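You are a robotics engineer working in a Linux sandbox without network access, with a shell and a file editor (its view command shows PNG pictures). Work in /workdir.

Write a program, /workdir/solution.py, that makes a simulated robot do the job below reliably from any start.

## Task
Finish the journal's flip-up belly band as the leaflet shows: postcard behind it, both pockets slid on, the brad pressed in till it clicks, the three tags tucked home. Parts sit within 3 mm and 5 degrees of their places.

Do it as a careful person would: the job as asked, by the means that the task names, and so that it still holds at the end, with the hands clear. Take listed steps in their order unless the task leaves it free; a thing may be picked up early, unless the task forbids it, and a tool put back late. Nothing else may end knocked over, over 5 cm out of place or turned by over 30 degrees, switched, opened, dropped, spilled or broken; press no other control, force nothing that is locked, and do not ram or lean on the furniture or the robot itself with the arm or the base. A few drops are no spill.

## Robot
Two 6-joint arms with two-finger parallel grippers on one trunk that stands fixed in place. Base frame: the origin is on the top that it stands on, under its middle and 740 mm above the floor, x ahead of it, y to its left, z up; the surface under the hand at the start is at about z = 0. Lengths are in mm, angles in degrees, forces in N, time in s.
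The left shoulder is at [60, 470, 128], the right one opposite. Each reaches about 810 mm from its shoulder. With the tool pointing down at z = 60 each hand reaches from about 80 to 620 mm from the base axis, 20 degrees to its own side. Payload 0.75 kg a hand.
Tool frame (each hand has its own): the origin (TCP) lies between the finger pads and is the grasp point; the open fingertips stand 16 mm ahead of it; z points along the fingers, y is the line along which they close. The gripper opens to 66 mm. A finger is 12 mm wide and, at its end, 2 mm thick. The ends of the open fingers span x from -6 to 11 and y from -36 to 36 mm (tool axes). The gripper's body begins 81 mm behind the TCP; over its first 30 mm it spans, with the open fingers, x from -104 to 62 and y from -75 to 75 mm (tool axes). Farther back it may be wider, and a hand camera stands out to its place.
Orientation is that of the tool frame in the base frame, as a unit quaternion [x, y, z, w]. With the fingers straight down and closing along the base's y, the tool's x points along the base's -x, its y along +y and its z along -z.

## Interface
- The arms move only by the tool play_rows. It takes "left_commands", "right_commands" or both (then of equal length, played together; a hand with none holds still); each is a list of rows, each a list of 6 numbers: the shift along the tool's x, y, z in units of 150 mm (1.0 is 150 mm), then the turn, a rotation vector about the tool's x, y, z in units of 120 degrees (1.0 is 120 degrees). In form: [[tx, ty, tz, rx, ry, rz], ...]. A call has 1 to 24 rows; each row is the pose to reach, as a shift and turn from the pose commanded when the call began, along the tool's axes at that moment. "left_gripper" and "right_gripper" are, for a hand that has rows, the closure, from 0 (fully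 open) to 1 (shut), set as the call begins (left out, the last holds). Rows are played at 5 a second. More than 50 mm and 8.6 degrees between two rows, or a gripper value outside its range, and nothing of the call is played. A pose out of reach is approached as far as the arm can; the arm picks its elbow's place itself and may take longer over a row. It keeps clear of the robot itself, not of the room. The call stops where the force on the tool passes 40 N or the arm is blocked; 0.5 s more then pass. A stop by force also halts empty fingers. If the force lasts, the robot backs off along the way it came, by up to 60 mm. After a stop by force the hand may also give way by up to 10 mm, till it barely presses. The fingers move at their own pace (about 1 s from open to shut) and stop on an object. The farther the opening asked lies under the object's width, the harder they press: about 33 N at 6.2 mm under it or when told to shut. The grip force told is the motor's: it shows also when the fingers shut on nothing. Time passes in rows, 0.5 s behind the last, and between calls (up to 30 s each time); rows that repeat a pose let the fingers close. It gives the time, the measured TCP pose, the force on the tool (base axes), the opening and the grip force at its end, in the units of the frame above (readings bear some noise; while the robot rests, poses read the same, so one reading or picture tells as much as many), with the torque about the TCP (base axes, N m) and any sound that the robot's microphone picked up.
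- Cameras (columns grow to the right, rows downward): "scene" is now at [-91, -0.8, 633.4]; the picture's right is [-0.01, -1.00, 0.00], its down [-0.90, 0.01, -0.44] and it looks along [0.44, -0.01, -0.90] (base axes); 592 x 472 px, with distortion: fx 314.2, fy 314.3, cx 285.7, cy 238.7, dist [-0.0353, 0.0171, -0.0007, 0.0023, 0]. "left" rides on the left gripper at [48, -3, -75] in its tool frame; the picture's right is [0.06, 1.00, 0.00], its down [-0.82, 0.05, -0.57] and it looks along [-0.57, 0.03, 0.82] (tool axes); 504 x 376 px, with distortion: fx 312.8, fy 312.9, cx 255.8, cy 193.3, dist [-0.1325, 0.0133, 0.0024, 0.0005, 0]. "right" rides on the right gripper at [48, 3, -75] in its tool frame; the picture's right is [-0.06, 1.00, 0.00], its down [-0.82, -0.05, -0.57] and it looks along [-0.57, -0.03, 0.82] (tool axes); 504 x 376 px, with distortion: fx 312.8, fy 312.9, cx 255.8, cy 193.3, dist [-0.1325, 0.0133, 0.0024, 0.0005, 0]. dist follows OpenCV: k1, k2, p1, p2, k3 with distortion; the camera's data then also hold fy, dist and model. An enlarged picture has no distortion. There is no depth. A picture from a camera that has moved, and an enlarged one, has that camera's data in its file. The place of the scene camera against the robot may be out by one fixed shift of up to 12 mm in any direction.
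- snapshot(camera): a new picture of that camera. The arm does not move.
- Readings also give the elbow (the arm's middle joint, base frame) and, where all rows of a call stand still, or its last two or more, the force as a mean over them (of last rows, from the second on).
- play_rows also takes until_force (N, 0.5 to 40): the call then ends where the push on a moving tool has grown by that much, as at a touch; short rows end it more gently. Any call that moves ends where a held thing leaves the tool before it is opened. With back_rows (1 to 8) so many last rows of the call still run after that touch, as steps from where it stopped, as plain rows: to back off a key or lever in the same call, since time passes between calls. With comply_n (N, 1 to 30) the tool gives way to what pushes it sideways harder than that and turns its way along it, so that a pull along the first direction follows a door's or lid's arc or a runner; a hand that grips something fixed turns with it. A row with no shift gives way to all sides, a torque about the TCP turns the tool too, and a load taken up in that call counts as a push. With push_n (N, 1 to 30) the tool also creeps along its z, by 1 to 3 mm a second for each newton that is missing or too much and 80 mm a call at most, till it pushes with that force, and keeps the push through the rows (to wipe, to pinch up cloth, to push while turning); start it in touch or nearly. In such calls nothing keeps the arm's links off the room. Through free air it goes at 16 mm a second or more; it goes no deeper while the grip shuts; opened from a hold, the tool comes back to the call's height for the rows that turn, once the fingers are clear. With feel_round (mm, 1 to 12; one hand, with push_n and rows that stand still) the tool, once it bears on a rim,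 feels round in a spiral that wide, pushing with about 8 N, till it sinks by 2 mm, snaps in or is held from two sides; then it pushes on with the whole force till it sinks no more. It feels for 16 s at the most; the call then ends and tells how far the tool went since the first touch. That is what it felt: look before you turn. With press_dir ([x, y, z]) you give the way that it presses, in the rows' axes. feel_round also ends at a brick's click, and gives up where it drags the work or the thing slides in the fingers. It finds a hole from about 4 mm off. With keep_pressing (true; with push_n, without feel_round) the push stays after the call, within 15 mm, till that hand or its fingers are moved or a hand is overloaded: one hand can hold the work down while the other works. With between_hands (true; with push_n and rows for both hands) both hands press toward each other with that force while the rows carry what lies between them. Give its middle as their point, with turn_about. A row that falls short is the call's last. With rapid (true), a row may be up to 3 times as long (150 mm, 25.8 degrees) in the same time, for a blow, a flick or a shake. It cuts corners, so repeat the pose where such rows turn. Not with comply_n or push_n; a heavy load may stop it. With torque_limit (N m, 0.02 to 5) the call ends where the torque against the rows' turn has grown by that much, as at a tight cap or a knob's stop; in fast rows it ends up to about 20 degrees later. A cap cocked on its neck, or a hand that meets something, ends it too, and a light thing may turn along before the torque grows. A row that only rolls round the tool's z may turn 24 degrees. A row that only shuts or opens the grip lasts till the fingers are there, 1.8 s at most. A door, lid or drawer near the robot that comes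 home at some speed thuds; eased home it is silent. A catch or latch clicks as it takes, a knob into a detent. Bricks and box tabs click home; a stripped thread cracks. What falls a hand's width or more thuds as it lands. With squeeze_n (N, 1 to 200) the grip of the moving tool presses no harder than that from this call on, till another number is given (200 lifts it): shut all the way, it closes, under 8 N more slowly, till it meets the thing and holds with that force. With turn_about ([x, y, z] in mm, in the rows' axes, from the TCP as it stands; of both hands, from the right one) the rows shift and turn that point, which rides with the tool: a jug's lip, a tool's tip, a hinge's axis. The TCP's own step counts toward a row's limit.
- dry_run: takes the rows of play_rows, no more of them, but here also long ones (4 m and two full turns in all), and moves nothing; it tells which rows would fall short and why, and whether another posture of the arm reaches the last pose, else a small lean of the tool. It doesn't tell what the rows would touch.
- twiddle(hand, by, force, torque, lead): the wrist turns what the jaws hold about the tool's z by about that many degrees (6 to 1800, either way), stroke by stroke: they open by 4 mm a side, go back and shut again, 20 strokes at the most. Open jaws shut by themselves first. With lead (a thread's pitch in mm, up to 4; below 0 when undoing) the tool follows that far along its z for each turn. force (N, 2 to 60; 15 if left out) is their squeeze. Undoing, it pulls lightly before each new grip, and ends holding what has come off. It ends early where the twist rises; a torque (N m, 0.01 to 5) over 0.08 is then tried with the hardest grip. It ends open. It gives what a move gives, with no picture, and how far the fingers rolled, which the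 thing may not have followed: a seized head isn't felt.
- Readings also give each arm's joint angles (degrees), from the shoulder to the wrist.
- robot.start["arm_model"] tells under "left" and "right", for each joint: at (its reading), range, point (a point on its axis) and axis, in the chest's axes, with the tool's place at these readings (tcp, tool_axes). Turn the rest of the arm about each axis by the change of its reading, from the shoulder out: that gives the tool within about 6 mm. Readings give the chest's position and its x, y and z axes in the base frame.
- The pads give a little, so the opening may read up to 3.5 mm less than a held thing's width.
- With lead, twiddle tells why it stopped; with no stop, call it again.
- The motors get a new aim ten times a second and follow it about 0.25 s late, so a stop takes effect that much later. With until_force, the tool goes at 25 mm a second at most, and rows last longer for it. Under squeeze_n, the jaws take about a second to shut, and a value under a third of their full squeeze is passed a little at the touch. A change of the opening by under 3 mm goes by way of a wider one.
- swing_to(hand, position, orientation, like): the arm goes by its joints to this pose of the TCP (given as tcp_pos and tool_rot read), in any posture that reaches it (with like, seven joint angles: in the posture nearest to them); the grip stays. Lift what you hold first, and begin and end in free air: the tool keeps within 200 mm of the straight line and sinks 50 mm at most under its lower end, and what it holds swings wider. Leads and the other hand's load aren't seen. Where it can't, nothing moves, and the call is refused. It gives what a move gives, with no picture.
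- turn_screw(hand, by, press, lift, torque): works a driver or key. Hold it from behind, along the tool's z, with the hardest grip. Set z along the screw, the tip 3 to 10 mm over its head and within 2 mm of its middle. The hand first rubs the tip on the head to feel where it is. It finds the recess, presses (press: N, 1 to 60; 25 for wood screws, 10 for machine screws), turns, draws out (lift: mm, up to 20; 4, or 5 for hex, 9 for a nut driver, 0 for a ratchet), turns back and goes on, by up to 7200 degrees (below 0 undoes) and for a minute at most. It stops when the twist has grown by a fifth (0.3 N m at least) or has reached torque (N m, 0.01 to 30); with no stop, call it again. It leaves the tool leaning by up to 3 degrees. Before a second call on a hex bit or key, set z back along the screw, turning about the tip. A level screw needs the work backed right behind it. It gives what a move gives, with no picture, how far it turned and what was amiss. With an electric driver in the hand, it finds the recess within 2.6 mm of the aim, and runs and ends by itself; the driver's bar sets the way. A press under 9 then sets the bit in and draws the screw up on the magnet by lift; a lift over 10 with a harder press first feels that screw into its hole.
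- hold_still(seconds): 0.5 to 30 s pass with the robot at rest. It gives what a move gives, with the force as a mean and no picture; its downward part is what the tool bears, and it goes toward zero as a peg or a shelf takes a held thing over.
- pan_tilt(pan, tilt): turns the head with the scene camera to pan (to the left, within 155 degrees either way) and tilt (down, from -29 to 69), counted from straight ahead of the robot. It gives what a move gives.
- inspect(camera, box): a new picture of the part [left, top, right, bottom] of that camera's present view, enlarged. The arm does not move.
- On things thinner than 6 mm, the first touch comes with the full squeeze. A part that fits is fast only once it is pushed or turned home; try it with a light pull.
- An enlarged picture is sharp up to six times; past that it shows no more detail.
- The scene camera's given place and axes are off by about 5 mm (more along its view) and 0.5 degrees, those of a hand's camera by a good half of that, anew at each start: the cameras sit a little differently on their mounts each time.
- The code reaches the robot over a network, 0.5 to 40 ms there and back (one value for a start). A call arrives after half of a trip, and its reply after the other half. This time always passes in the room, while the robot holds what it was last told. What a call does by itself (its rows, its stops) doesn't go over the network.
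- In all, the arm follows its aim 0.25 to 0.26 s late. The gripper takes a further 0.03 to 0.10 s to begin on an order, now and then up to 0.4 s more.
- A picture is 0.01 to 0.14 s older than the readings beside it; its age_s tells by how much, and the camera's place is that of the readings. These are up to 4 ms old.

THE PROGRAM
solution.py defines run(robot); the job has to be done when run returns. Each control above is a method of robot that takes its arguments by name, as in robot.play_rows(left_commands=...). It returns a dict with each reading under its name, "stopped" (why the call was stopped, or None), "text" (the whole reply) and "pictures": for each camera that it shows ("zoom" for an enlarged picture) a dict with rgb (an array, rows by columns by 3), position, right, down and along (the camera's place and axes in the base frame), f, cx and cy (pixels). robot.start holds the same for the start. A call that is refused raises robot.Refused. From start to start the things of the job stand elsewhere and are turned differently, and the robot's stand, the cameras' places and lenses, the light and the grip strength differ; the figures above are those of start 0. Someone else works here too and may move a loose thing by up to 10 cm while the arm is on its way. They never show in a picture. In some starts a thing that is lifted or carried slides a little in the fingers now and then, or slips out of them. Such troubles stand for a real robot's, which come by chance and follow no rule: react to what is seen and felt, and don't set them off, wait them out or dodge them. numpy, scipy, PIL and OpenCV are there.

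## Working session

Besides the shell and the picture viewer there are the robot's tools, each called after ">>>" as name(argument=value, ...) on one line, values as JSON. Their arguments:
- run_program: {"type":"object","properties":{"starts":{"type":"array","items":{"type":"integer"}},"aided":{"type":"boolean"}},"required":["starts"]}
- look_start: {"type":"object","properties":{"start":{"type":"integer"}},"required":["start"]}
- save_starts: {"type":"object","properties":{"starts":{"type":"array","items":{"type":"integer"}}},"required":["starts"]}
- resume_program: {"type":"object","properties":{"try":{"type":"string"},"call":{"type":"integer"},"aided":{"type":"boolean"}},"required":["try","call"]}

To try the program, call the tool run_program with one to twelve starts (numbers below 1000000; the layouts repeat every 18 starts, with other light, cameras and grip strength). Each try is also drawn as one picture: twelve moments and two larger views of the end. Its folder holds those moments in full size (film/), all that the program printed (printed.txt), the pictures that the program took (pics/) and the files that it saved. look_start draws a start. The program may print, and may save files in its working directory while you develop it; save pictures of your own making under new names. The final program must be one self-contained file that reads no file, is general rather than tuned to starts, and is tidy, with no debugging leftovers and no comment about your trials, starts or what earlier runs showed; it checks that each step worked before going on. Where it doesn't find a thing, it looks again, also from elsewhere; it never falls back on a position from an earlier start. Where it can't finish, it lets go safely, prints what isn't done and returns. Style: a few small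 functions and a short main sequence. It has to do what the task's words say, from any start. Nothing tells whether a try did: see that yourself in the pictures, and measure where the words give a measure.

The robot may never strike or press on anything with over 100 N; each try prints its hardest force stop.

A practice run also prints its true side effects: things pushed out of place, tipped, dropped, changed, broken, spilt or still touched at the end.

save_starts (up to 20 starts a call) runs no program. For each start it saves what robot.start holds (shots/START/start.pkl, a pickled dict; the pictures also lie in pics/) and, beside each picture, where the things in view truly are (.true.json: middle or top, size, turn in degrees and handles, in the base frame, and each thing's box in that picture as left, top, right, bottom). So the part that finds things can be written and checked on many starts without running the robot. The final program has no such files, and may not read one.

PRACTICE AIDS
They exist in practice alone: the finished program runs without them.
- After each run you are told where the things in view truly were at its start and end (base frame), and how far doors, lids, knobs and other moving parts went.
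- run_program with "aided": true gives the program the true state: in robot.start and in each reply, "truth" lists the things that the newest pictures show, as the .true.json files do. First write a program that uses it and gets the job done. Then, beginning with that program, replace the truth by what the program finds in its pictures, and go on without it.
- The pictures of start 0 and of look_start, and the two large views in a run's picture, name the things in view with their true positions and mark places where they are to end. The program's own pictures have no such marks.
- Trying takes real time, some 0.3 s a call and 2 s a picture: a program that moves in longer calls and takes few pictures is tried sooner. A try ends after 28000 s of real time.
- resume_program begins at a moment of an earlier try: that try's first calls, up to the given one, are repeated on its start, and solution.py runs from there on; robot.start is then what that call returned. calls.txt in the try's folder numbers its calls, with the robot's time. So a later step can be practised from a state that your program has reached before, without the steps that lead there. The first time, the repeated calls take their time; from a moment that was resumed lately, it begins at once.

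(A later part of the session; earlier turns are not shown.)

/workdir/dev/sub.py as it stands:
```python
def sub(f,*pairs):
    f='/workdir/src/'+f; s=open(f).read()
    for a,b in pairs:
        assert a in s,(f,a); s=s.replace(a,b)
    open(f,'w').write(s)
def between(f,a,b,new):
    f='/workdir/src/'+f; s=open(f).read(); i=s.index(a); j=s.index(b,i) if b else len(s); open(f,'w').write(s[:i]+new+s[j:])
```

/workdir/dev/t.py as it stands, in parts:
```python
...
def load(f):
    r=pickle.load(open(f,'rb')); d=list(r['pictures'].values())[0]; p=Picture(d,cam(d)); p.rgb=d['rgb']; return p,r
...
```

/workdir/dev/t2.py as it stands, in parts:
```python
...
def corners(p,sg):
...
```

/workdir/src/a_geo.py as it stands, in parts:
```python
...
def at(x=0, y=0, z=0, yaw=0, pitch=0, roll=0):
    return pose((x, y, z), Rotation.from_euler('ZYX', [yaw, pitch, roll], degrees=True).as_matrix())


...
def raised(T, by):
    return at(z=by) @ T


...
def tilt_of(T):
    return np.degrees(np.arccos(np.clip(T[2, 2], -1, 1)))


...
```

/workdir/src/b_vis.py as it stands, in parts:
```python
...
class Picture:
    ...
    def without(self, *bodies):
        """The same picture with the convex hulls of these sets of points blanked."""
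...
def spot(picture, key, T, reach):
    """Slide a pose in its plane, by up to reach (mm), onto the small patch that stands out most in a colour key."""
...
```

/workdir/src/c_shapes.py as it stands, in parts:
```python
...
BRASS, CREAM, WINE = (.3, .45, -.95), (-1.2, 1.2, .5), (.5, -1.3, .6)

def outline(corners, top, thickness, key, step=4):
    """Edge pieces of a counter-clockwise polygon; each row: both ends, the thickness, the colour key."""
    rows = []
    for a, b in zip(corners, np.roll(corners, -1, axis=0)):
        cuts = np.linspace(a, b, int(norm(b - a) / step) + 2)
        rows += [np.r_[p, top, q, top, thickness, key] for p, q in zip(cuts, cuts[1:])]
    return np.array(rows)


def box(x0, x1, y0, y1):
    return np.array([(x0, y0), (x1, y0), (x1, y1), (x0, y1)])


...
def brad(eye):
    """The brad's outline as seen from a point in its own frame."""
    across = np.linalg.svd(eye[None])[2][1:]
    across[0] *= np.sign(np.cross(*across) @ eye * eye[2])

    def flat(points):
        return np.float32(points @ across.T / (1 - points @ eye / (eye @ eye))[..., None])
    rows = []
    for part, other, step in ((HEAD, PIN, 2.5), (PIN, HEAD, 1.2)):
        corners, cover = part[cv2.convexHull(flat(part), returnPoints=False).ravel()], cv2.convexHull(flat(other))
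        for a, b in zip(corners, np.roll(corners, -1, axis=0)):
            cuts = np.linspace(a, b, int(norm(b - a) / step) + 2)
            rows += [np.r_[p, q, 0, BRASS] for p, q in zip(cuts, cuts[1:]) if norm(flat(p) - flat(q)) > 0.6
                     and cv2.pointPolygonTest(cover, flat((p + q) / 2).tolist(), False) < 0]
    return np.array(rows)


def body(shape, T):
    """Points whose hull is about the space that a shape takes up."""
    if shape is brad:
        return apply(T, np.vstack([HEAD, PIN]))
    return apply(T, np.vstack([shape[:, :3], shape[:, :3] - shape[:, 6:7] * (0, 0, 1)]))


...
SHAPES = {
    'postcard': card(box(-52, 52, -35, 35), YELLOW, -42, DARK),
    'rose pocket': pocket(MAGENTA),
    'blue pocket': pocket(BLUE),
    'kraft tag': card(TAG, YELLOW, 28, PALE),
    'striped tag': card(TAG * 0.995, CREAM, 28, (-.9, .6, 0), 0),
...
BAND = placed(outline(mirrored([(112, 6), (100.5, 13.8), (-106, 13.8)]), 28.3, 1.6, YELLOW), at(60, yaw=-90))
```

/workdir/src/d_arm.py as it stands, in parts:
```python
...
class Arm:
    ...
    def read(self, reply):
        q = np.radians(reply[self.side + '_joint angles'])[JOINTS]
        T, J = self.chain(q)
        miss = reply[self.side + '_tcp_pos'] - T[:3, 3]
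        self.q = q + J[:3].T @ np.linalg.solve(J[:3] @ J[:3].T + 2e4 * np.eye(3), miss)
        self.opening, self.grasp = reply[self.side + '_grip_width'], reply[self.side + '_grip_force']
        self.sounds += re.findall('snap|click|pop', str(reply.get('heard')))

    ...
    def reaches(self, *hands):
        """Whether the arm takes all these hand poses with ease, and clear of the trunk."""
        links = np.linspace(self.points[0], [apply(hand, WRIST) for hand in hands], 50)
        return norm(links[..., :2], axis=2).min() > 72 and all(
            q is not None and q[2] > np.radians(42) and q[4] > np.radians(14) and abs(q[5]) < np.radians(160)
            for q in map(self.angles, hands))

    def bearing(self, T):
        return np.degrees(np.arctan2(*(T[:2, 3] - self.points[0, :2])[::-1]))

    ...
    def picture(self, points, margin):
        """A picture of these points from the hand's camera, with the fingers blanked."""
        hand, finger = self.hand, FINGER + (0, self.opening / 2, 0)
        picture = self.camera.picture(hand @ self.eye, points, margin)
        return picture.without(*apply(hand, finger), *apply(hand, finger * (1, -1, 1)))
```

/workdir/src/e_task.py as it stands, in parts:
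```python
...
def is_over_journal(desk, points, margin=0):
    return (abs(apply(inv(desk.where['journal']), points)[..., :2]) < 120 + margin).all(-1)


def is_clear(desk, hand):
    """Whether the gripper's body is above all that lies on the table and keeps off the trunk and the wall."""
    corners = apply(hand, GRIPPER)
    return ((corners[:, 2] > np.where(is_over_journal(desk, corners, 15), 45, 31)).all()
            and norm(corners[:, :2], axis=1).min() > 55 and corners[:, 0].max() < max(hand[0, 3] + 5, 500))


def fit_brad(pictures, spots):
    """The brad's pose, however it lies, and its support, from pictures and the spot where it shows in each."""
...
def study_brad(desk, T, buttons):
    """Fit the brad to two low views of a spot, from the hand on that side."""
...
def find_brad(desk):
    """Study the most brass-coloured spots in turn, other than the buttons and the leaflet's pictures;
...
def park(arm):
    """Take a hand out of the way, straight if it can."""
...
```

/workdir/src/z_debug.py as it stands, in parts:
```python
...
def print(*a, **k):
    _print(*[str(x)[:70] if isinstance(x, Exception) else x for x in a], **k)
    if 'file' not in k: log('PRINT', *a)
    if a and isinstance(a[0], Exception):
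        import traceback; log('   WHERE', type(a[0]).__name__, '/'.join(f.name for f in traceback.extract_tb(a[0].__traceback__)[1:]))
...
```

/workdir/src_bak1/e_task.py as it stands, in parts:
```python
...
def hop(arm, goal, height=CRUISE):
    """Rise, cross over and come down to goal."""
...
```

```bash
cd /workdir; cat src/f_steps.py
```

```text
# ---------------------------------------------------------------- the band

def swing_band(desk, first, last):
    """Sweep the shut fingers round the band's hinge, from one angle to another."""
    arm, J = desk.right, desk.where['journal']
    points = [apply(J @ on_band(0, angle), (-8, -4, 3)) for angle in np.linspace(first, last, 7)]
    arcs = [[at(*point, heading, -55) for point in points] for heading in (90, 80, 70)]
    arc, aside = next((arc for arc in arcs if arm.reaches(*arc)), arcs[0]), pose(J[:3, 0] * 70)
    arm.grip(0)
    arm.hop(aside @ arc[0], 150)
    for goal in arc:
        arm.move(goal, stride=8)
    arm.move(raised(aside @ arm.hand, 20))
    arm.grip(66)
    park(arm)


def fold_band(desk):
    """Tip the band over from behind; from lower down if it has fallen back."""
    for first in (120, 172):
        if band_is_down(desk):
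            return
        swing_band(desk, max(first, band_angle(desk) + 17), 48)
        survey(desk, 'journal')
    if not band_is_down(desk):
        raise Trouble('the band has not folded down')


# ---------------------------------------------------------------- the postcard, the pockets and the tags

def grip_for(desk, name):
    """The arm for a part, and its hand's pose on it, leaning as little as the reach allows (None if too far)."""
    arm, (base, place) = desk.left if name == 'dotted tag' else desk.right, HOMES[name]
    grasp = {'postcard': at(-42, 0, 5.5, 180), 'pocket': at(0, 0, 1.8, 90),
             'tag': at(28, 0, 5.5, 90 * arm.sign)}[name.split()[-1]]
    for lean in (-15, -22, -30) if name == 'postcard' else LEANS:
        if name in ON_BAND and name not in desk.laid and lead_on_trunk(desk.where['journal'], lean) < 82:
            break
        if arm.reaches(*(raised(T @ grasp @ at(pitch=lean), 25) for T in (desk.where[name], desk.where[base] @ place))):
            return arm, grasp @ at(pitch=lean)
    return arm, None


def bring_over(desk, name):
    """Move a pocket or a tag that is out of reach or hemmed in to the postcard's empty stand."""
    survey(desk, 'board')
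    goal = free_stand(desk) @ (at(-22, -10, yaw=135) if name == 'dotted tag' else at())
    if name.endswith('tag'):
        grasps = [at(28, 0, 5.5, yaw) for yaw in (-90, 90, 180, 0, 135, -135, 45, -45)]
    else:
        grasps = [at(x, 0, 6, yaw) for x in (-4, 8, -18) for yaw in (180, 0)] + [at(0, y, 3, 90) for y in (-17, 17)]
    for arm, lean, grasp in itertools.product((desk.right, desk.left), (0, -20), grasps):
        grasp = grasp @ at(pitch=lean)
        hands = [raised(T @ grasp, 25) for T in (desk.where[name], goal)]
        if arm.reaches(*hands) and tilt_of(hands[0]) < 35 and not crowding(desk, name, desk.where[name] @ grasp):
            look_at(desk, arm, name, grasp)
            hold = take(desk, arm, name, grasp)
            hold.lift()
            hold.set_down(goal)
            return park(arm)


def lay_postcard(hold):
    """Lay the postcard on the page; if the band is down already, beside it, to go under it."""
    place = HOMES['postcard'][1] @ at(-72 * hold.desk.folded)
    hold.carry(raised(hold.desk.where['journal'] @ place, 20))
    hold.arm.glide(hold.hand_for(raised(hold.sight() @ place, 4)), within=1)


def thread_pocket(hold):
    """Hold a pocket's channel before the band's tip and feel it on, from a little high to a little low."""
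    desk, arm = hold.desk, hold.arm
    hold.carry(raised(desk.where['journal'] @ on_band(MOUTH - 10), 14))
    for _ in range(3):
        arm.glide(hold.hand_for(raised(hold.sight() @ on_band(MOUTH - 8), 1.5)), within=1)
        corner = apply(desk.where['journal'] @ at(z=PAGE), box(0, 120, -120, -30) @ np.eye(2, 3))
        J = hold.sight(near=corner, shape=np.vstack([SHAPES['journal'], BAND]))
        arm.glide(hold.hand_for(raised(J @ on_band(MOUTH - 2), 1.2)), within=0.7)
        for height in np.linspace(1.2, -1.8, 7):
            arm.lean(hold.hand_for(raised(J @ on_band(MOUTH + 5), height)), stride=20)
            if (inv(J) @ hold.pose)[1, 3] > MOUTH + 3:
                break
        if (inv(hold.sight()) @ hold.pose)[1, 3] > MOUTH + 2:
            return arm.lean(hold.hand_for(J @ on_band(MOUTH + 20, 0.3)))
    raise Trouble(f'the {hold.name} does not go onto the band')


def start_tag(hold):
    """Rest a tag's nose on its pocket's lip and push it into the slot."""
    def nose_at(P, x, height):
        return hold.hand_for(P @ at(x, 0, 5.8 + height, pitch=-2) @ at(38))
    arm = hold.arm
    hold.carry(nose_at(hold.desk.where[HOMES[hold.name][0]], 27, 16) @ hold.inhand)
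    for press in (1, 2, 0):
        arm.glide(nose_at(hold.sight(), 26, 5), within=1)
        P = hold.sight()
        arm.glide(nose_at(P, 24.5, 2.5), within=0.7)
        for x in (24, 20, 16, 12):
            arm.lean(nose_at(P, x, -press))
        P = hold.sight()
        if apply(inv(P) @ hold.pose, (-38, 0, 0))[0] < 16:
            return
        arm.lean(nose_at(P, 25, 1))
    raise Trouble(f'the {hold.name} does not go into its pocket')


def is_started(name, T, slack):
    """Whether a part with this pose, on what it goes on or into, only has to slide to its place."""
    off = inv(HOMES[name][1]) @ T
    x, y, z = off[:3, 3]
    inside = {'postcard': -75 < x < 12 and abs(y) < 12, 'pocket': abs(x) < 4 and T[1, 3] > MOUTH + 6,
              'tag': -6 < x < 40 and abs(y) < 5}[name.split()[-1]]
    return inside and abs(z) < slack and abs(yaw_of(off)) < 15 and tilt_of(off) < 6


def slide_home(hold):
    """Slide a started part to its place in stages, measuring it after each."""
    desk, name, (base, place) = hold.desk, hold.name, HOMES[hold.name]
    desk.laid[name], seen = inv(desk.where[base]) @ hold.pose, []
    for stage in range(10):
        if base == 'journal' and desk.misplacement(name) < 10:  # from here little of the journal shows
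            hold.check()
        else:
            hold.sight()
        B = desk.where[base]
        desk.laid[name], seen = inv(B) @ hold.pose, seen + [B]
        if distance(B, seen[max(stage - 1, 0)], 100) > (15 if base == 'journal' else 8):
            raise Trouble(f'the {name} drags the {base} along')
        if abs((inv(place) @ desk.laid[name])[0, 3]) < 8:
            B = desk.seat(name)
        x, y, z = apply(inv(B @ place), hold.pose[:3, 3])
        if norm((x, y, z / 2.5)) < 0.7 + 0.1 * stage:
            break
        if name.endswith('pocket'):
            short = min(y + 40, 0)
            goal = on_band(place[1, 3] + short, 2 if short < 0 else 0.3)
        else:
            short = np.sign(x) * max(abs(x) - 14, 0)
            goal = place @ at(short, 0, 0.5 + np.clip(z / 2, 0, 1.2))  # pressed down, it would drag the journal
        if abs(short) > 0:
            hold.arm.move(hold.hand_for(B @ goal), stride=5)
        else:
            hold.arm.glide(hold.hand_for(B @ goal), within=0.6, patience=4, learn=0.15)
            if norm((x, y, z / 2.5)) < 1.2 + 0.2 * stage:
                break
    desk.laid[name] = inv(desk.where[base]) @ hold.pose
    hold.release()


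def look_home(desk, arm, name, grasp):
    """Hold the open hand over a part's place and measure what it goes on or into."""
    base, place = HOMES[name]
    arm.hop(desk.where[base] @ place @ grasp @ at(z=50))
    observe(desk, arm, 'journal', doubt=4 * FLAT)
    desk.follow_journal()
    if base in ON_BAND:
        observe(desk, arm, base, doubt=LEVEL)


def examine(desk, arm, name, grasp):
    """Measure a part and its place, and note whether it is started there; the open hand stays over the part."""
    base = HOMES[name][0]
    anchor = base if name.endswith('tag') else name
    gauged = gauge(desk, anchor) if anchor in desk.laid and anchor != 'green pocket' else None
    if name.endswith('tag') or norm((desk.where[name] - desk.where['journal'])[:2, 3]) < 170:
        look_home(desk, arm, name, grasp)
    slack = 2.2 if desk.laid.pop(name, None) is None else 3.3
    T = look_at(desk, arm, name, grasp)
    if name == 'dotted tag' and desk.covers(name, T):
        observe(desk, arm, base, near=apply(desk.where[base], LID * (1.5, 1.5, 1)))
    if gauged is not None:  # this tells best where the journal lies under the hand
        shift = (desk.where[anchor] - desk.where['journal'] @ gauged)[:2, 3]
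        desk.where['journal'] = at(*shift * (norm(shift) < 8)) @ desk.where['journal']
    if base in ON_BAND:
        desk.laid[base] = inv(desk.where['journal']) @ desk.where[base]
    T = inv(desk.where[base]) @ T
    if is_started(name, T, slack):
        desk.laid[name] = at(*T[:3, 3], yaw_of(T))
        desk.where[name] = desk.where[base] @ desk.laid[name]


def place_part(desk, name):
    """Get a flat part to its place from wherever it is now, till the cameras find it there."""
    if name not in desk.laid:
        T = survey(desk, name)
        grasp = grip_for(desk, name)[1]
        if name == 'postcard':
            if not band_is_down(desk) and band_angle(desk) < 85:  # it leans into the hand's way
                swing_band(desk, 40, 88)
        elif not desk.covers(name, T) and (grasp is None or crowding(desk, name, T @ grasp)):
            bring_over(desk, name)
    for tolerance in (2, 2, 2.4, 2.8) if name in desk.laid else (1.5, 1.7, 2, 2.4, 2.8):
        arm, grasp = grip_for(desk, name)
        if grasp is None:
            raise Trouble(f'the {name} is out of reach')
        examine(desk, arm, name, grasp)
        if name in desk.laid and desk.misplacement(name) < tolerance:
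            return
        hold = take(desk, arm, name, grasp)
        if name not in desk.laid:
            hold.lift()
            {'postcard': lay_postcard, 'pocket': thread_pocket, 'tag': start_tag}[name.split()[-1]](hold)
        slide_home(hold)
    raise Trouble(f'the {name} does not stay in its place')


# ---------------------------------------------------------------- the brad

def ways_to_take(desk, T):
    """Each way to take the brad at T: the arm, the brad's pose spun to suit, and the hand's pose on it.
    The fingers close across its head or, if it lies on its side, also from end to end."""
    headward = yaw_of(T @ at(pitch=-90))
    headings = (45, 0, 90, -45, 135, -90) if abs(T[2, 2]) > 0.9 else (headward, headward + 180)
    ways = []
    for lean, heading in itertools.product((-20, 0, 20, -35, 32, -45, -48, -51), headings):
        B = spun(T, heading)
        slant = np.radians(lean) - np.arctan2(*(at(yaw=-heading) @ B)[[0, 2], 2])
        ways.append((B, at(-2 * np.sin(slant), 0, 0.3 + 2 * np.sin(slant) ** 2, pitch=np.degrees(slant))))
    for lean, yaw in itertools.product((0, -20, 20, -35), (90, -90)) if abs(T[2, 2]) < 0.2 else ():
        ways.append((spun(T, headward), at(2, 0, -3.5, pitch=-90) @ at(yaw=yaw, pitch=lean)))
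    ways = [(arm, B, grasp) for arm in (desk.right, desk.left) for B, grasp in ways
            if is_clear(desk, B @ grasp) and arm.reaches(B @ grasp, B @ grasp @ at(z=50))]
    depths = [crowding(desk, 'brad', B @ grasp) for _, B, grasp in ways]
    return [way for way, depth in zip(ways, depths) if depth <= 1.3 * min(depths)]


def plan_for_brad(desk, T):
    """A way to take the brad, and its goal: the band's hole if the hand can right it in one go,
    or else the postcard's stand, where it is to lie as near to its side as the hand can turn it."""
    ways, hole = ways_to_take(desk, T), desk.where['journal'] @ HOMES['brad'][1]
    choices = [[hole @ at(yaw=yaw) for yaw in (135, 45, 90, 180, 0)]]
    for tilt in (90, 100, 135, 180):
        rest = raised(free_stand(desk), -body(brad, at(pitch=tilt))[:, 2].min())
        choices.append([rest @ at(yaw=yaw, pitch=tilt) @ at(yaw=spin) for yaw in (45, -90, 90, 0) for spin in (0, 180)])
    for goals in choices:
        for (arm, B, grasp), goal in itertools.product(ways, goals):
            if is_clear(desk, goal @ grasp) and arm.reaches(goal @ grasp, raised(goal @ grasp, 30)):
                return arm, B, grasp, goal
    raise Trouble('the brad is out of reach')


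def pick_up_brad(desk):
    """Take the brad so that it can go into the band's hole; returns the hold and its pose there."""
    for _ in range(4):
        arm, desk.where['brad'], grasp, goal = plan_for_brad(desk, find_brad(desk))
        park(desk.left if arm is desk.right else desk.right)
        look_at(desk, arm, 'brad', grasp)
        hold = take(desk, arm, 'brad', grasp)
        hold.lift()
        if tilt_of(goal) < 45:
            return hold, goal
        hold.set_down(goal)
        park(arm)
    raise Trouble('the brad cannot be turned upright')


def feel_for_hole(hold, place):
    """Lower the brad at a place on the journal, and press if its pin goes in; returns whether it did."""
    arm = hold.arm
    arm.glide(hold.hand_for(hold.sight() @ place @ at(z=15)), within=1)
    hole = hold.sight() @ place
    arm.glide(hold.hand_for(raised(hole, 12)))
    for height in range(9, -10, -2):
        arm.lean(hold.hand_for(raised(hole, height)), stride=20)
        above = (hold.pose - hole)[2, 3]
        if hold.desk.has_clicked() or above > height + 5.5:
            break
    return hold.desk.has_clicked() or above < 6


def press_on_head(desk, arm):
    """Press the brad, which stands in the hole below the hand, with the shut fingertips."""
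    hole = observe(desk, arm, 'journal', doubt=FLAT) @ HOMES['brad'][1]
    desk.where['brad'] = spun(hole, yaw_of(arm.hand))
    if distance(observe(desk, arm, 'brad'), hole) < 4:
        top = pose(hole[:3, 3] + (0, 0, 7), arm.hand[:3, :3]) @ at(4 * np.sign(arm.hand[2, 0]))
        arm.grip(0)
        arm.glide(raised(top, 5))
        for depth in range(0, 9, 2):
            if not desk.has_clicked():
                arm.lean(raised(top, -depth), stride=20)
        arm.move(raised(arm.hand, 20))


def press_brad(desk):
    """Take the brad by its head, find the band's hole with its pin and press till it clicks."""
    if desk.laid.pop('brad', None) is None or not desk.has_clicked():
        hold, goal = pick_up_brad(desk)
        place = inv(desk.where['journal']) @ goal
        hold.carry(raised(goal, 22))
        desk.sounds.clear()
        if not any(feel_for_hole(hold, place @ at(*off)) for off in [(0, 0), *circle(0, 0, 1.3, 4), (3, 0), (-3, 0)]):
            raise Trouble("the brad does not find the band's hole")
        hold.release()
        if not desk.has_clicked():
            press_on_head(desk, hold.arm)
    if not desk.has_clicked():
        raise Trouble('the brad has not clicked in')
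    desk.laid['brad'] = HOMES['brad'][1]


# ---------------------------------------------------------------- the whole job

def clear_hands(desk):
    """Leave a started part where it is and put any other back, then open and park both hands."""
    hold = desk.hold
    if hold is not None:
        try:
            hold.check()
            if hold.name not in desk.laid:
                hold.arm.move(raised(hold.arm.hand, 15))
                hold.set_down(hold.origin)
        except Trouble:
            desk.laid.pop(hold.name, None)
    if desk.hold is not None:
        hold.release()
    for arm in (desk.left, desk.right):
        if arm.opening < 60:
            arm.grip(66)
        park(arm)


def attempt(desk, step, *arguments):
    """Do a step; if it goes wrong, clear the hands and do it again from what is to be seen then."""
    mishaps = Trouble, desk.robot.Refused, ValueError, LookupError, cv2.error
    for _ in range(6):
        try:
            step(desk, *arguments)
            clear_hands(desk)
            return True
        except mishaps as trouble:
            print(trouble)
            with contextlib.suppress(*mishaps):
                clear_hands(desk)
    return False


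def finish(desk, name):
    clear_hands(desk)
    make_room(desk)
    desk.follow_journal()
    if name == 'band':
        fold_band(desk)
    elif name == 'brad':
        press_brad(desk)
    else:
        place_part(desk, name)


# The leaflet's order. A part that comes up again is looked at, and set right if later work has shifted it.
STEPS = ['postcard', 'band', 'rose pocket', 'blue pocket', 'postcard', 'rose pocket', 'brad',
         'kraft tag', 'striped tag', 'dotted tag', 'postcard', 'kraft tag', 'striped tag', 'brad']


def run(robot):
    desk, done = Desk(robot), {}
    if attempt(desk, get_ready) and all(attempt(desk, calibrate, arm) for arm in (desk.left, desk.right)):
        for name in STEPS:
            is_new = name not in done
            done[name] = attempt(desk, finish, name)
            if is_new and not done[name]:
                break
    missing = [name for name in dict.fromkeys(STEPS) if not done.get(name)]
    print('Not done: ' + ', '.join(missing) if missing else 'The belly band is finished.')
```

```bash
cd /workdir; cat src/z_debug.py build.sh; cat dev/bfit.py; cat dev/sub.py; cat src/x*.py
```

```text
# ======== debug layer (development only)
import pickle, time as _time, sys as _sys
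np.set_printoptions(precision=2, suppress=True, linewidth=200)
_log = open('log.txt', 'w'); _n = [0]; _calls = [0]; _t0 = _time.time(); _truth = {}
def desc(T): return np.r_[T[:3, 3], Rotation.from_matrix(T[:3, :3]).as_euler('ZYX', degrees=True)]
def log(*a): print(f'[{_calls[0]} {_time.time() - _t0:.0f}s]', *a, file=_log, flush=True)
_print = print
def print(*a, **k):
    _print(*[str(x)[:70] if isinstance(x, Exception) else x for x in a], **k)
    if 'file' not in k: log('PRINT', *a)
    if a and isinstance(a[0], Exception):
        import traceback; log('   WHERE', type(a[0]).__name__, '/'.join(f.name for f in traceback.extract_tb(a[0].__traceback__)[1:]))
_pinit = Picture.__init__
def _pi(self, data, camera):
    _pinit(self, data, camera); _n[0] += 1; self.n = _n[0]; self.rgb = data['rgb']
Picture.__init__ = _pi
_fit = fit; _fits = []
def fit(pictures, shape, T, doubt, reach):
    out = _fit(pictures, shape, T, doubt, reach)
    f = _sys._getframe(1); loc = f.f_code.co_name == 'locate'
    if loc and (reach > 3 or out[1] <= f.f_locals['best'][1] + 0.04): return out
    f = f.f_back if f.f_code.co_name in ('refit', 'locate') else f; name = f.f_locals.get('name') or getattr(f.f_locals.get('self'), 'name', '')
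    d = twist(T, out[0]); k = len(_fits)
    if f.f_code.co_name in ('band_angle', '<listcomp>') and shape is not brad: _sups.append(out[1]); return out
    if f.f_code.co_name == 'fit_brad':
        if reach > 3: return out
        if out[1] <= max(f.f_locals['best'][1], 0.55): _print(f"   hyp {f.f_locals['tilt']} {f.f_locals['yaw']} {out[1]:.2f} tilt {tilt_of(out[0]):.0f}", file=_steplog); return out
    log(f'fit{k} pic{pictures[0].n} {f.f_code.co_name} {name} sup {out[1]:.2f} at', desc(out[0]).round(1), 'd', np.r_[d[:3], np.degrees(d[3:])].round(1))
    _fits.append(0)
    pickle.dump(dict(pics=[dict(rgb=p.rgb, f=p.f, cx=p.centre[0], cy=p.centre[1], camera=p.camera, mask=np.packbits(np.isnan(p.log[..., 0]))) for p in pictures], shape='brad' if shape is brad else shape, T0=T, T=out[0], sup=out[1], doubt=doubt, reach=reach, name=name, by=f.f_code.co_name), open(f'fit{k}.pkl', 'wb'))
    return out
_steplog = open('steps.txt', 'w')
_play = Arm.play
def _pl(self, commands, **o):
    before = self.hand; r = _play(self, commands, **o); f = _sys._getframe(1); q = f.f_locals.get('q') if f.f_code.co_name == 'step' else None
    line = f"{_calls[0]} {self.side[0]} {f.f_back.f_code.co_name}/{f.f_code.co_name} at {desc(self.hand).round(1)} w {self.opening:.1f} g {self.grasp:.0f} F {np.round(r[self.side + '_ft_force'], 1)}"
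    if q is not None:
        e = twist(pose(self.shift) @ self.chain(q + self.offset)[0] @ TIP, self.hand)
        line += f" err {e[:3].round(1)} dq {np.degrees(self.q - q).round(2)} bias {np.degrees(self.bias).round(2)}"
    _print(line, file=_steplog, flush=True); return r
Arm.play = _pl
def shot(arm, points, margin, name):
    p = arm.camera.picture(arm.hand @ arm.eye, points, margin)
    pickle.dump(dict(rgb=p.rgb, f=p.f, cx=p.centre[0], cy=p.centre[1], camera=p.camera), open(name + '.pkl', 'wb')); cv2.imwrite(name + '.png', p.rgb[..., ::-1])
class _Spy:
    def __init__(s, robot): s._r = robot; s.start = robot.start; s.Refused = robot.Refused
    def __getattr__(s, n):
        def call(**k):
            r = getattr(s._r, n)(**k); _calls[0] += 1
            head = r['text'].split('time:')[0].strip() if n == 'play_rows' else ''
            known = ('time', 'left', 'right', 'chest', 'head', 'stopped', 'text', 'truth', 'pictures')
            extra = {a: b for a, b in r.items() if not a.startswith(known)} if n == 'play_rows' else {}
            if head or extra: log('NOTE', head[:300], extra)
            for t in r.get('truth', []):
                v = (t['centre'], t.get('yaw'), t.get('tilt'), t.get('now'), t.get('foot_top_z'))
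                if _truth.get(t['name']) != v and n != 'play_rows':
                    if t['name'] in _truth: log('   true', t['name'], *[x for x in v if x is not None])
                    _truth[t['name']] = v
            return r
        return call
_CL = ('Desk', 'Arm', 'Camera', 'Hold')
def _plain(o, memo):
    if isinstance(o, _Spy): return ('#robot',)
    if type(o).__name__ in _CL:
        if id(o) in memo: return ('#ref', id(o))
        memo.add(id(o)); d = dict(o.__dict__)
        if 'lens' in d: d['lens'] = {k: (v.shape if k == 'rgb' else v) for k, v in d['lens'].items()}
        return ('#obj', type(o).__name__, id(o), {k: _plain(v, memo) for k, v in d.items()})
    return o
def _built(o, robot, memo):
    if isinstance(o, tuple) and o and isinstance(o[0], str) and o[0].startswith('#'):
        if o[0] == '#robot': return robot
        if o[0] == '#ref': return memo[o[1]]
        x = memo[o[2]] = object.__new__(globals()[o[1]])
        for k, v in o[3].items(): setattr(x, k, _built(v, robot, memo))
        if hasattr(x, 'lens'): x.lens['rgb'] = np.zeros(x.lens['rgb'], np.uint8)
        return x
    return o
def checkpoint(desk, label):
    pickle.dump((_calls[0], _plain(desk, set())), open(f'state_{label}.pkl', 'wb')); log('CHECKPOINT', label)
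_attempt = attempt
def attempt(desk, step, *a):
    ok = _attempt(desk, step, *a); label = a[0].split()[0] if a and isinstance(a[0], str) else a[0].side if a else step.__name__
    while label in _labels: label += '2'
    _labels.add(label); checkpoint(desk, label); return ok
_labels = set()
_fb = fit_brad
def fit_brad(views, spots):
    pickle.dump(dict(pics=[dict(rgb=p.rgb, f=p.f, cx=p.centre[0], cy=p.centre[1], camera=p.camera, mask=np.packbits(np.isnan(p.log[..., 0]))) for p in views], spots=spots), open(f'views{_calls[0]}.pkl', 'wb'))
    T, s = _fb(views, spots); log(f'BRAD {len(views)} sup {s:.2f}', spots[-1].round() if T is None else (T[:3, 3].round(1), round(tilt_of(T)), round(yaw_of(T @ at(pitch=-90))))); return T, s
_pfb = plan_for_brad
def plan_for_brad(desk, T):
    r = _pfb(desk, T); log('PLAN', r[0].side, 'take', desc(r[1] @ r[2]).round(), 'put', desc(r[3] @ r[2]).round(), 'tilt', round(tilt_of(r[3]))); return r
_sight = Hold.sight
def _si(self, *a, **k):
    J = _sight(self, *a, **k); log('  rel', self.name, desc(inv(J @ HOMES[self.name][1]) @ self.pose).round(1), _sys._getframe(1).f_code.co_name); return J
Hold.sight = _si
_isst = is_started
def is_started(name, T, slack):
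    r = _isst(name, T, slack); d = desc(inv(HOMES[name][1]) @ T)
    if r or norm(d[:2]) < 40: log('LOOK' if r else 'NOTSTARTED', name, d.round(1))
    return r
_sups = []; _ba = band_angle
def band_angle(desk):
    _sups.clear(); a = _ba(desk); log('ANGLE', a, 'true', _truth.get('belly band', [0] * 4)[3], ''.join(str(min(9, int(10 * s))) for s in _sups)); return a
_gauge = gauge
def gauge(desk, name):
    r = _gauge(desk, name); log('GAUGE', name, None if r is None else desc(inv(HOMES[name][1]) @ r).round(1)); return r
_exa = examine
def examine(desk, arm, name, grasp):
    _exa(desk, arm, name, grasp)
    if name in desk.laid: log('MIS', name, round(desk.misplacement(name), 1))
_carry = Hold.carry; DROPS = []
def _ca(self, goal):
    if self.name in DROPS and tilt_of(goal) < 45 and norm((goal - self.pose)[:2, 3]) > 60:
        DROPS.remove(self.name); arm = self.arm
        def hop(g, height=75, stride=22):
            del arm.hop
            height = max(height, g[2, 3]); arm.move(raised(arm.hand, max(0, height - arm.hand[2, 3])))
            path = arm.path(raised(g, height - g[2, 3]), stride, 5); c = [arm.lead(q, b) for b, q in zip(path, path[1:])]
            k = np.random.default_rng(int(abs(arm.hand[0, 3]) * 1000)).uniform(0.05, 0.9); i = max(1, int(k * len(c)))
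            arm.play(c[:i]); arm.play(c[i:i + 3], **{arm.side + '_gripper': 0})
            raise Trouble(f'DROP {self.name} at {k:.2f}')
        arm.hop = hop
    _carry(self, goal)
Hold.carry = _ca
def rest(desk, *names):
    for n in names: attempt(desk, finish, n)
_run = run
def run(robot):
    if '_STATES' in globals(): globals()['_STATE'] = _STATES[min(_STATES, key=lambda t: abs(t - robot.start['time']))]
    if '_STATE' in globals():
        import base64
        _calls[0], st = pickle.loads(base64.b64decode(_STATE))
        desk = _built(st, _Spy(robot), {})
        desk.left.sounds = desk.right.sounds = desk.__dict__.setdefault('sounds', []); desk.__dict__.setdefault('tried', collections.defaultdict(list))
        try: go_on(desk)
        except Trouble as e: print('TROUBLE', e)
    else:
        log('TRUTH0', {a['name']: (a['centre'], a.get('yaw', 0)) for a in robot.start.get('truth', [])})
        try: _run(_Spy(robot))
        except Trouble as e: print('TROUBLE', e)
    log('end'); verdict(robot)
GOALS = {'fern postcard': (60, 5, 27, 0), 'rose pocket': (60, 50, 29, 0), 'blue pocket': (60, -40, 29, 0), 'brass brad': (60, -94, 29, None),
         'kraft button tag': (74, 50, 35, 0), 'striped button tag': (74, -40, 35, 0), 'dotted button tag': (-85.3, -60, 27, 180)}
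def verdict(robot):
    if 'truth' not in robot.start: return
    t = {x['name']: x for x in robot.snapshot(camera='scene')['truth']}
    if 'open journal' not in t: return
    J = at(*t['open journal']['centre'][:2], 0, t['open journal']['yaw']); out = []
    for n, g in GOALS.items():
        if n not in t: out.append(n.split()[0] + ' unseen'); continue
        e = apply(inv(J), t[n]['centre']) - g[:3]; y = 0 if g[3] is None else (t[n]['yaw'] - yaw_of(J) - g[3] + 90) % 180 - 90
        out.append(f"{n.split()[0]} -" if norm(e) > 30 else f"{n.split()[0]} {e[0]:.1f},{e[1]:.1f},{e[2]:.0f},{y:.0f}" + (' BAD' if norm(e) > 2.9 or abs(y) > 4 else ''))
    print('END', '; '.join(out), f'calls {_calls[0]}')
#!/bin/bash
cd /workdir/src; if [ "$1" = final ]; then cat [a-y]_*.py > ../solution.py; else cat [a-y]_*.py z_debug.py $1 > ../solution.py; fi; python -m py_compile ../solution.py
import os; os.environ['OMP_NUM_THREADS']=os.environ['OPENBLAS_NUM_THREADS']='1'
exec(open('/workdir/dev/ld.py').read())
import sys,time,multiprocessing as mp
cv2.setNumThreads(1)
def hyps(pictures, spots, rounds=(6,4,2)):
    out=[]
    for tilt, yaw in [(0, 0), (180, 0)] + [(tilt, yaw) for tilt in (30, 57, 90, 135) for yaw in range(0, 360, 45)]:
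        turned, points, res = at(yaw=yaw, pitch=tilt), spots, []
        for reach in rounds:
            points = [fit([picture], brad, pose(point, turned[:3, :3]), spread(4, 4, 8, 8), reach)[0][:3, 3]
                      for picture, point in zip(pictures, meeting(pictures, points)[1])]
            centred = [copy.copy(picture) for picture in pictures]
            for picture, point in zip(centred, points):
                picture.camera = pose(-point) @ picture.camera
            turned, support = fit(centred, brad, pose(R=turned[:3, :3]), spread(2, 2, 15, 15), 2)
            res.append((pose(meeting(pictures, points)[0]) @ turned, support))
        out.append((tilt,res))
    return out
def job(s):
    ps,spots=views(s['f']); return hyps(ps,spots)
if __name__=='__main__':
    S=pickle.load(open('/workdir/dev/bset.pkl','rb'))
    hard=[s for s in S if s['kind']=='T' and (abs(s['tilt']-s['t'])>8 or s['sup']<0.8)]
    rest=[s for s in S if s['kind']=='T' and not any(s is h for h in hard)][::3]+[s for s in S if s['kind']=='F'][::3]
    S=hard+rest; print(len(hard),len(S)); t=time.time()
    with mp.Pool(2) as p: R=p.map(job,S,1)
    pickle.dump((S,R),open('/workdir/dev/bres.pkl','wb')); print(time.time()-t)
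def sub(f,*pairs):
    f='/workdir/src/'+f; s=open(f).read()
    for a,b in pairs:
        assert a in s,(f,a); s=s.replace(a,b)
    open(f,'w').write(s)
def between(f,a,b,new):
    f='/workdir/src/'+f; s=open(f).read(); i=s.index(a); j=s.index(b,i) if b else len(s); open(f,'w').write(s[:i]+new+s[j:])
def go_on(desk):
    for arm in (desk.left, desk.right):
        arm.read(desk.robot.start); arm.aim = arm.q; arm.unsure = True
    rest(desk, 'brad')

DROPS = ['postcard', 'rose pocket', 'blue pocket', 'brad', 'kraft tag', 'striped tag', 'dotted tag']

DROPS = ['brad'] * 3; STEPS = ['postcard', 'band', 'rose pocket', 'blue pocket', 'brad']
_a2 = attempt
def attempt(*a): return _a2(*a) or _a2(*a)
def feel_for_hole(hold, place):
    arm = hold.arm
    arm.glide(hold.hand_for(hold.sight() @ place @ at(z=15)), within=1)
    hole = hold.sight() @ place
    arm.glide(hold.hand_for(raised(hole, 12)))
    for height in range(9, 0, -2):
        arm.lean(hold.hand_for(raised(hole, height)), stride=20)
    return True
def go_on(desk):
    rest(desk, 'brad')
    arm = desk.right
    arm.hop(at(300, -20, 60, 60, -20))
    path = arm.path
    def bad(*a, **k):
        arm.path = path; raise Trouble('test')
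    arm.path = bad
    park(arm); print(desc(arm.hand))
def _run(robot):
    desk = Desk(robot)
    attempt(desk, get_ready); band_angle(desk); attempt(desk, calibrate, desk.left)
    arm = desk.left
    for h, way in (90, 10), (0, 10), (90, 40), (0, 30):
        J = survey(desk, 'journal'); push_journal(desk, h, way)
        log('PUSH', h, way, 'got', desc(inv(J) @ survey(desk, 'journal')).round(1)[[0, 1, 3]], band_angle(desk))
    if J[0, 3] > 280: return
    arm.move(at(150, 250, 150, -40))
    start = inv(arm.chain(arm.aim)[0])
    for label, R in dict(A=at(yaw=-118, pitch=-33), B=at(yaw=-118, pitch=-40), C=at(yaw=-125, pitch=-36)).items():
        out = []
        for x in (5, 25, 45, 65):
            for y in (20, 40, 60, 80):
                goal = at(x, y, 12) @ R
                rows = [twist(np.eye(4), start @ T @ inv(TIP)) / np.repeat([150, np.radians(120)], 3) for T in (raised(goal, 88), goal, at(40) @ goal)]
                t = robot.dry_run(left_commands=np.array(rows).tolist())['text']
                out.append(('o' if 'every row' in t else 'x') + ('' if arm.reaches(goal) else '?'))
            out.append('|')
        log('DRY', label, ' '.join(out))
```

```bash
cd /workdir/dev; cat > /tmp/e1.py <<'EOF'
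exec(open('/workdir/dev/sub.py').read())
sub('f_steps.py', ("""            if is_clear(desk, goal @ grasp) and arm.reaches(goal @ grasp, raised(goal @ grasp, 30)):
                return arm, B, grasp, goal
""", """            hand = goal @ grasp
            if tilt_of(hand) < 53 and is_clear(desk, hand) and arm.reaches(hand, raised(hand, 30)):
                return arm, B, grasp, goal
"""))
EOF
python /tmp/e1.py; cat plan2.py; cat ld.py
```

```text
exec(open('/workdir/dev/ld.py').read())
import re,sys,time
def desc(T): return np.r_[T[:3, 3], Rotation.from_matrix(T[:3, :3]).as_euler('ZYX', degrees=True)].round().astype(int).tolist()
for f in sorted(glob.glob('/workdir/runs/0[56]*/log.txt')):
    run=f.split('/')[3]
    if run[:3] not in sys.argv[1:]: continue
    try: desk=state(run,'rose2')
    except Exception as e: continue
    seen=set()
    for l in open(f):
        m=re.search(r'BRAD 2 sup ([\d.]+) \(array\(\[([^\]]*)\]\), (\d+), (-?\d+)',l)
        if m: last=m
        if 'PLAN' in l:
            p=eval(last[2]); T=at(*p,int(last[4]),int(last[3])) if int(last[3])>5 else at(*p)
            old=re.sub(r' +',' ',l.split('PLAN')[1].strip().replace('.',''))
            key=tuple(np.round(np.array(p)/10))
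            if key in seen: continue
            seen.add(key); desk.tried=collections.defaultdict(list)
            try:
                r=plan_for_brad(desk,T); new=(r[0].side,desc(r[1]@r[2])[3:5],desc(r[3]@r[2])[3:5],round(tilt_of(r[3])),round(crowding(desk,'brad',r[1]@r[2]),1))
            except Trouble as e: new=e
            o=[int(x) for x in re.findall(r'-?\d+',old)]
            if isinstance(new,Exception) or abs(o[4]-new[1][1])>3 or o[12]!=new[3] or new[4]>0 or (abs(o[9]-new[2][0])>5 and int(last[3])>20):
                print(run,p,last[3],last[4],'|',o[3:5],o[9:11],o[12],'|',new)
exec(open('/workdir/dev/t.py').read())
for f in ('d_arm','e_task','f_steps'): exec(open(f'/workdir/src/{f}.py').read())
def _built(o, memo):
    if isinstance(o, tuple) and o and isinstance(o[0], str) and o[0].startswith('#'):
        if o[0] == '#robot': return None
        if o[0] == '#ref': return memo[o[1]]
        x = memo[o[2]] = object.__new__(globals()[o[1]])
        for k, v in o[3].items(): setattr(x, k, _built(v, memo))
        return x
    return o
def state(run,label): return _built(pickle.load(open(glob.glob(f'/workdir/runs/{run}*')[0]+f'/state_{label}.pkl','rb'))[1],{})
def views(f):
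    d=pickle.load(open(f,'rb')); ps=[]
    for x in d['pics']:
        p=Picture(x,x['camera']); p.rgb=x['rgb']; m=np.unpackbits(x['mask'])[:p.log.size//3].reshape(p.log.shape[:2])>0; p.log[m]=np.nan; ps.append(p)
    return ps,d['spots']
```

```bash
cd /workdir/dev; cat t.py | head -30; cat > /tmp/old.py <<'EOF'
exec(open('/workdir/dev/ld.py').read())
import time
rng=np.random.default_rng(0); eyes=rng.normal(size=(200,3))*80
t=time.time(); out=[brad(e) for e in eyes]; print(time.time()-t)
pickle.dump((out,{k:v for k,v in SHAPES.items() if k!='brad'},BAND),open('/tmp/'+__import__('sys').argv[1],'wb'))
EOF
python /tmp/old.py a.pkl
cat > /tmp/e2.py <<'EOF'
exec(open('/workdir/dev/sub.py').read())
between('c_shapes.py','def outline(','def box(','''def cut_up(corners, step):
    """Both ends of the pieces, none longer than step, that a closed polygon is cut into."""
    ring = np.vstack([corners, corners[:1]])
    counts = np.cumsum(np.r_[0, np.floor(norm(np.diff(ring, axis=0), axis=1) / step) + 1])
    cuts = np.transpose([np.interp(np.arange(counts[-1] + 1), counts, axis) for axis in ring.T])
    return cuts[:-1], cuts[1:]


def outline(corners, top, thickness, key, step=4):
    """Edge pieces of a counter-clockwise polygon; each row: both ends, the thickness, the colour key."""
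    return np.array([np.r_[a, top, b, top, thickness, key] for a, b in zip(*cut_up(corners, step))])


''')
between('c_shapes.py','''        corners, cover = part[cv2''','def body(','''        a, b = cut_up(part[cv2.convexHull(flat(part), returnPoints=False).ravel()], step)
        cover = cv2.convexHull(flat(other))
        shown = [cv2.pointPolygonTest(cover, middle, False) < 0 for middle in flat((a + b) / 2).tolist()]
        rows.append(np.c_[a, b, np.tile((0, *BRASS), (len(a), 1))][shown & (norm(flat(a) - flat(b), axis=1) > 0.6)])
    return np.vstack(rows)


''')
EOF
python /tmp/e2.py && python /tmp/old.py b.pkl && python - <<'EOF'
import pickle,numpy as np
a=pickle.load(open('/tmp/a.pkl','rb'));b=pickle.load(open('/tmp/b.pkl','rb'))
print(max(abs(x-y).max() if x.shape==y.shape else 99 for x,y in zip(a[0],b[0])), [abs(a[1][k]-b[1][k]).max() if a[1][k].shape==b[1][k].shape else 99 for k in a[1]], abs(a[2]-b[2]).max())
EOF
ls -la bres.pkl
```

```text
import pickle,glob,sys,time
for f in ('a_geo','b_vis','c_shapes'): exec(open(f'/workdir/src/{f}.py').read())
np.set_printoptions(precision=2,suppress=True,linewidth=200)
TN={'postcard':'fern postcard','rose pocket':'rose pocket','blue pocket':'blue pocket','kraft tag':'kraft button tag','striped tag':'striped button tag','dotted tag':'dotted button tag','brad':'brass brad','journal':'open journal'}
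def cam(d): return pose(d['position'],Rotation.from_matrix(np.array([d['right'],d['down'],d['along']]).T).as_matrix())
def load(f):
    r=pickle.load(open(f,'rb')); d=list(r['pictures'].values())[0]; p=Picture(d,cam(d)); p.rgb=d['rgb']; return p,r
def true_pose(r,n):
    t=[t for t in r['truth'] if t['name']==TN[n]]
    if t: t=t[0]; return at(*t['centre'][:2],t['foot_top_z'][0],t.get('yaw',0))
def draw(p,items,sc=1):
    im=cv2.resize(p.rgb[:,:,::-1],None,fx=sc,fy=sc,interpolation=cv2.INTER_CUBIC)
    for shape,T in items:
        shape=shape(apply(inv(T),p.camera[:3,3])) if callable(shape) else shape
        a,b=silhouette(shape,T,p.camera[:3,3]); u=np.clip((p.pixels((a+b)/2)+.5)*sc-.5,-999,9999)
        for x in u: cv2.circle(im,tuple(np.round(x*16).astype(int).tolist()),16,(0,255,0),-1,cv2.LINE_AA,4)
    return im
def sheet(ims,cols,n='a'):
    H=max(i.shape[0] for i in ims);W=max(i.shape[1] for i in ims)
    ims=[np.pad(i,((0,H-i.shape[0]),(0,W-i.shape[1]),(0,0))) for i in ims]; ims+=[ims[0]*0]*(-len(ims)%cols)
    cv2.imwrite(f'/workdir/pics/{n}.png',np.vstack([np.hstack(ims[i:i+cols]) for i in range(0,len(ims),cols)]))
def desc(T): return np.r_[T[:3,3],Rotation.from_matrix(T[:3,:3]).as_euler('ZYX',degrees=True)]
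def tool(r,s): return pose(r[s+'_tcp_pos'],Rotation.from_quat(r[s+'_tool_rot']).as_matrix())
def mounts():
    o={}
    for side in('left','right'):
        Cs=[inv(tool(st,side))@cam(st['pictures'][side]) for st in (pickle.load(open(f'/workdir/shots/{s}/start.pkl','rb')) for s in range(18))]
        o[side]=pose(np.mean([C[:3,3] for C in Cs],0),Rotation.from_matrix([C[:3,:3] for C in Cs]).mean().as_matrix()); o[side+'_sd']=np.std([twist(o[side],C) for C in Cs],0)
    return o
2.5418732166290283
0.24100542068481445
0.0 [np.float64(1.4210854715202004e-14), np.float64(7.105427357601002e-15), np.float64(7.105427357601002e-15), np.float64(1.7763568394002505e-15), np.float64(1.7763568394002505e-15), np.float64(1.7763568394002505e-15), np.float64(2.842170943040401e-14), np.float64(2.842170943040401e-14), np.float64(2.842170943040401e-14)] 2.842170943040401e-14
ls: cannot access 'bres.pkl': No such file or directory
```

```bash
cd /workdir/dev; cat > /tmp/e3.py <<'EOF'
exec(open('/workdir/dev/sub.py').read())
between('e_task.py','def study_brad(','def find_brad(','''def study_brad(desk, T, buttons):
    """Fit the brad to two low views of a spot, from the hand on that side."""
    arm, other = (desk.right, desk.left) if T[1, 3] < 70 else (desk.left, desk.right)
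    park(other)
    hands = {(turn, lean): at(*T[:2, 3], 55, arm.bearing(T) + turn) @ at(-35, pitch=lean)
             for lean in (-35, -50) for turn in range(-60, 61, 15)}
    views, pictures, spots = [view for view, H in hands.items() if is_clear(desk, H) and arm.reaches(H)], [], []
    if not is_over_journal(desk, T[:3, 3], -8):  # the journal hides what lies close beside it
        views = [view for view in views
                 if not is_over_journal(desk, (3 * T + hands[view] @ arm.eye)[:3, 3] / 4, -5)] or views
    if not views:
        return None, 0
    first = min(views, key=lambda view: view[0])
    for view in first, max(views, key=lambda view: (view[0], view != first)):
        with contextlib.suppress(Trouble):
            arm.hop(hands[view])
        spots.append(spot(arm.picture(T[:3, 3], 50).without(*buttons), BRASS, T, 26)[:3, 3])
        pictures.append(arm.picture(spots[-1], 22).without(*buttons))
    return fit_brad(pictures, spots)


''')
EOF
python /tmp/e3.py; sleep 240; ls -la bres.pkl; cat /tmp/bash_jobs.1000/fa6aaa8759e0/stdout
```

```text
ls: cannot access 'bres.pkl': No such file or directory
```

```bash
cd /workdir/dev; for i in $(seq 56); do [ -f bres.pkl ] && break; sleep 10; done; ls -la bres.pkl; cat /tmp/bash_jobs.1000/fa6aaa8759e0/stdout
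```

```text
-rw-r--r-- 1 agent agent 2581473 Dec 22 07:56 bres.pkl
29 130
2378.241110563278
```

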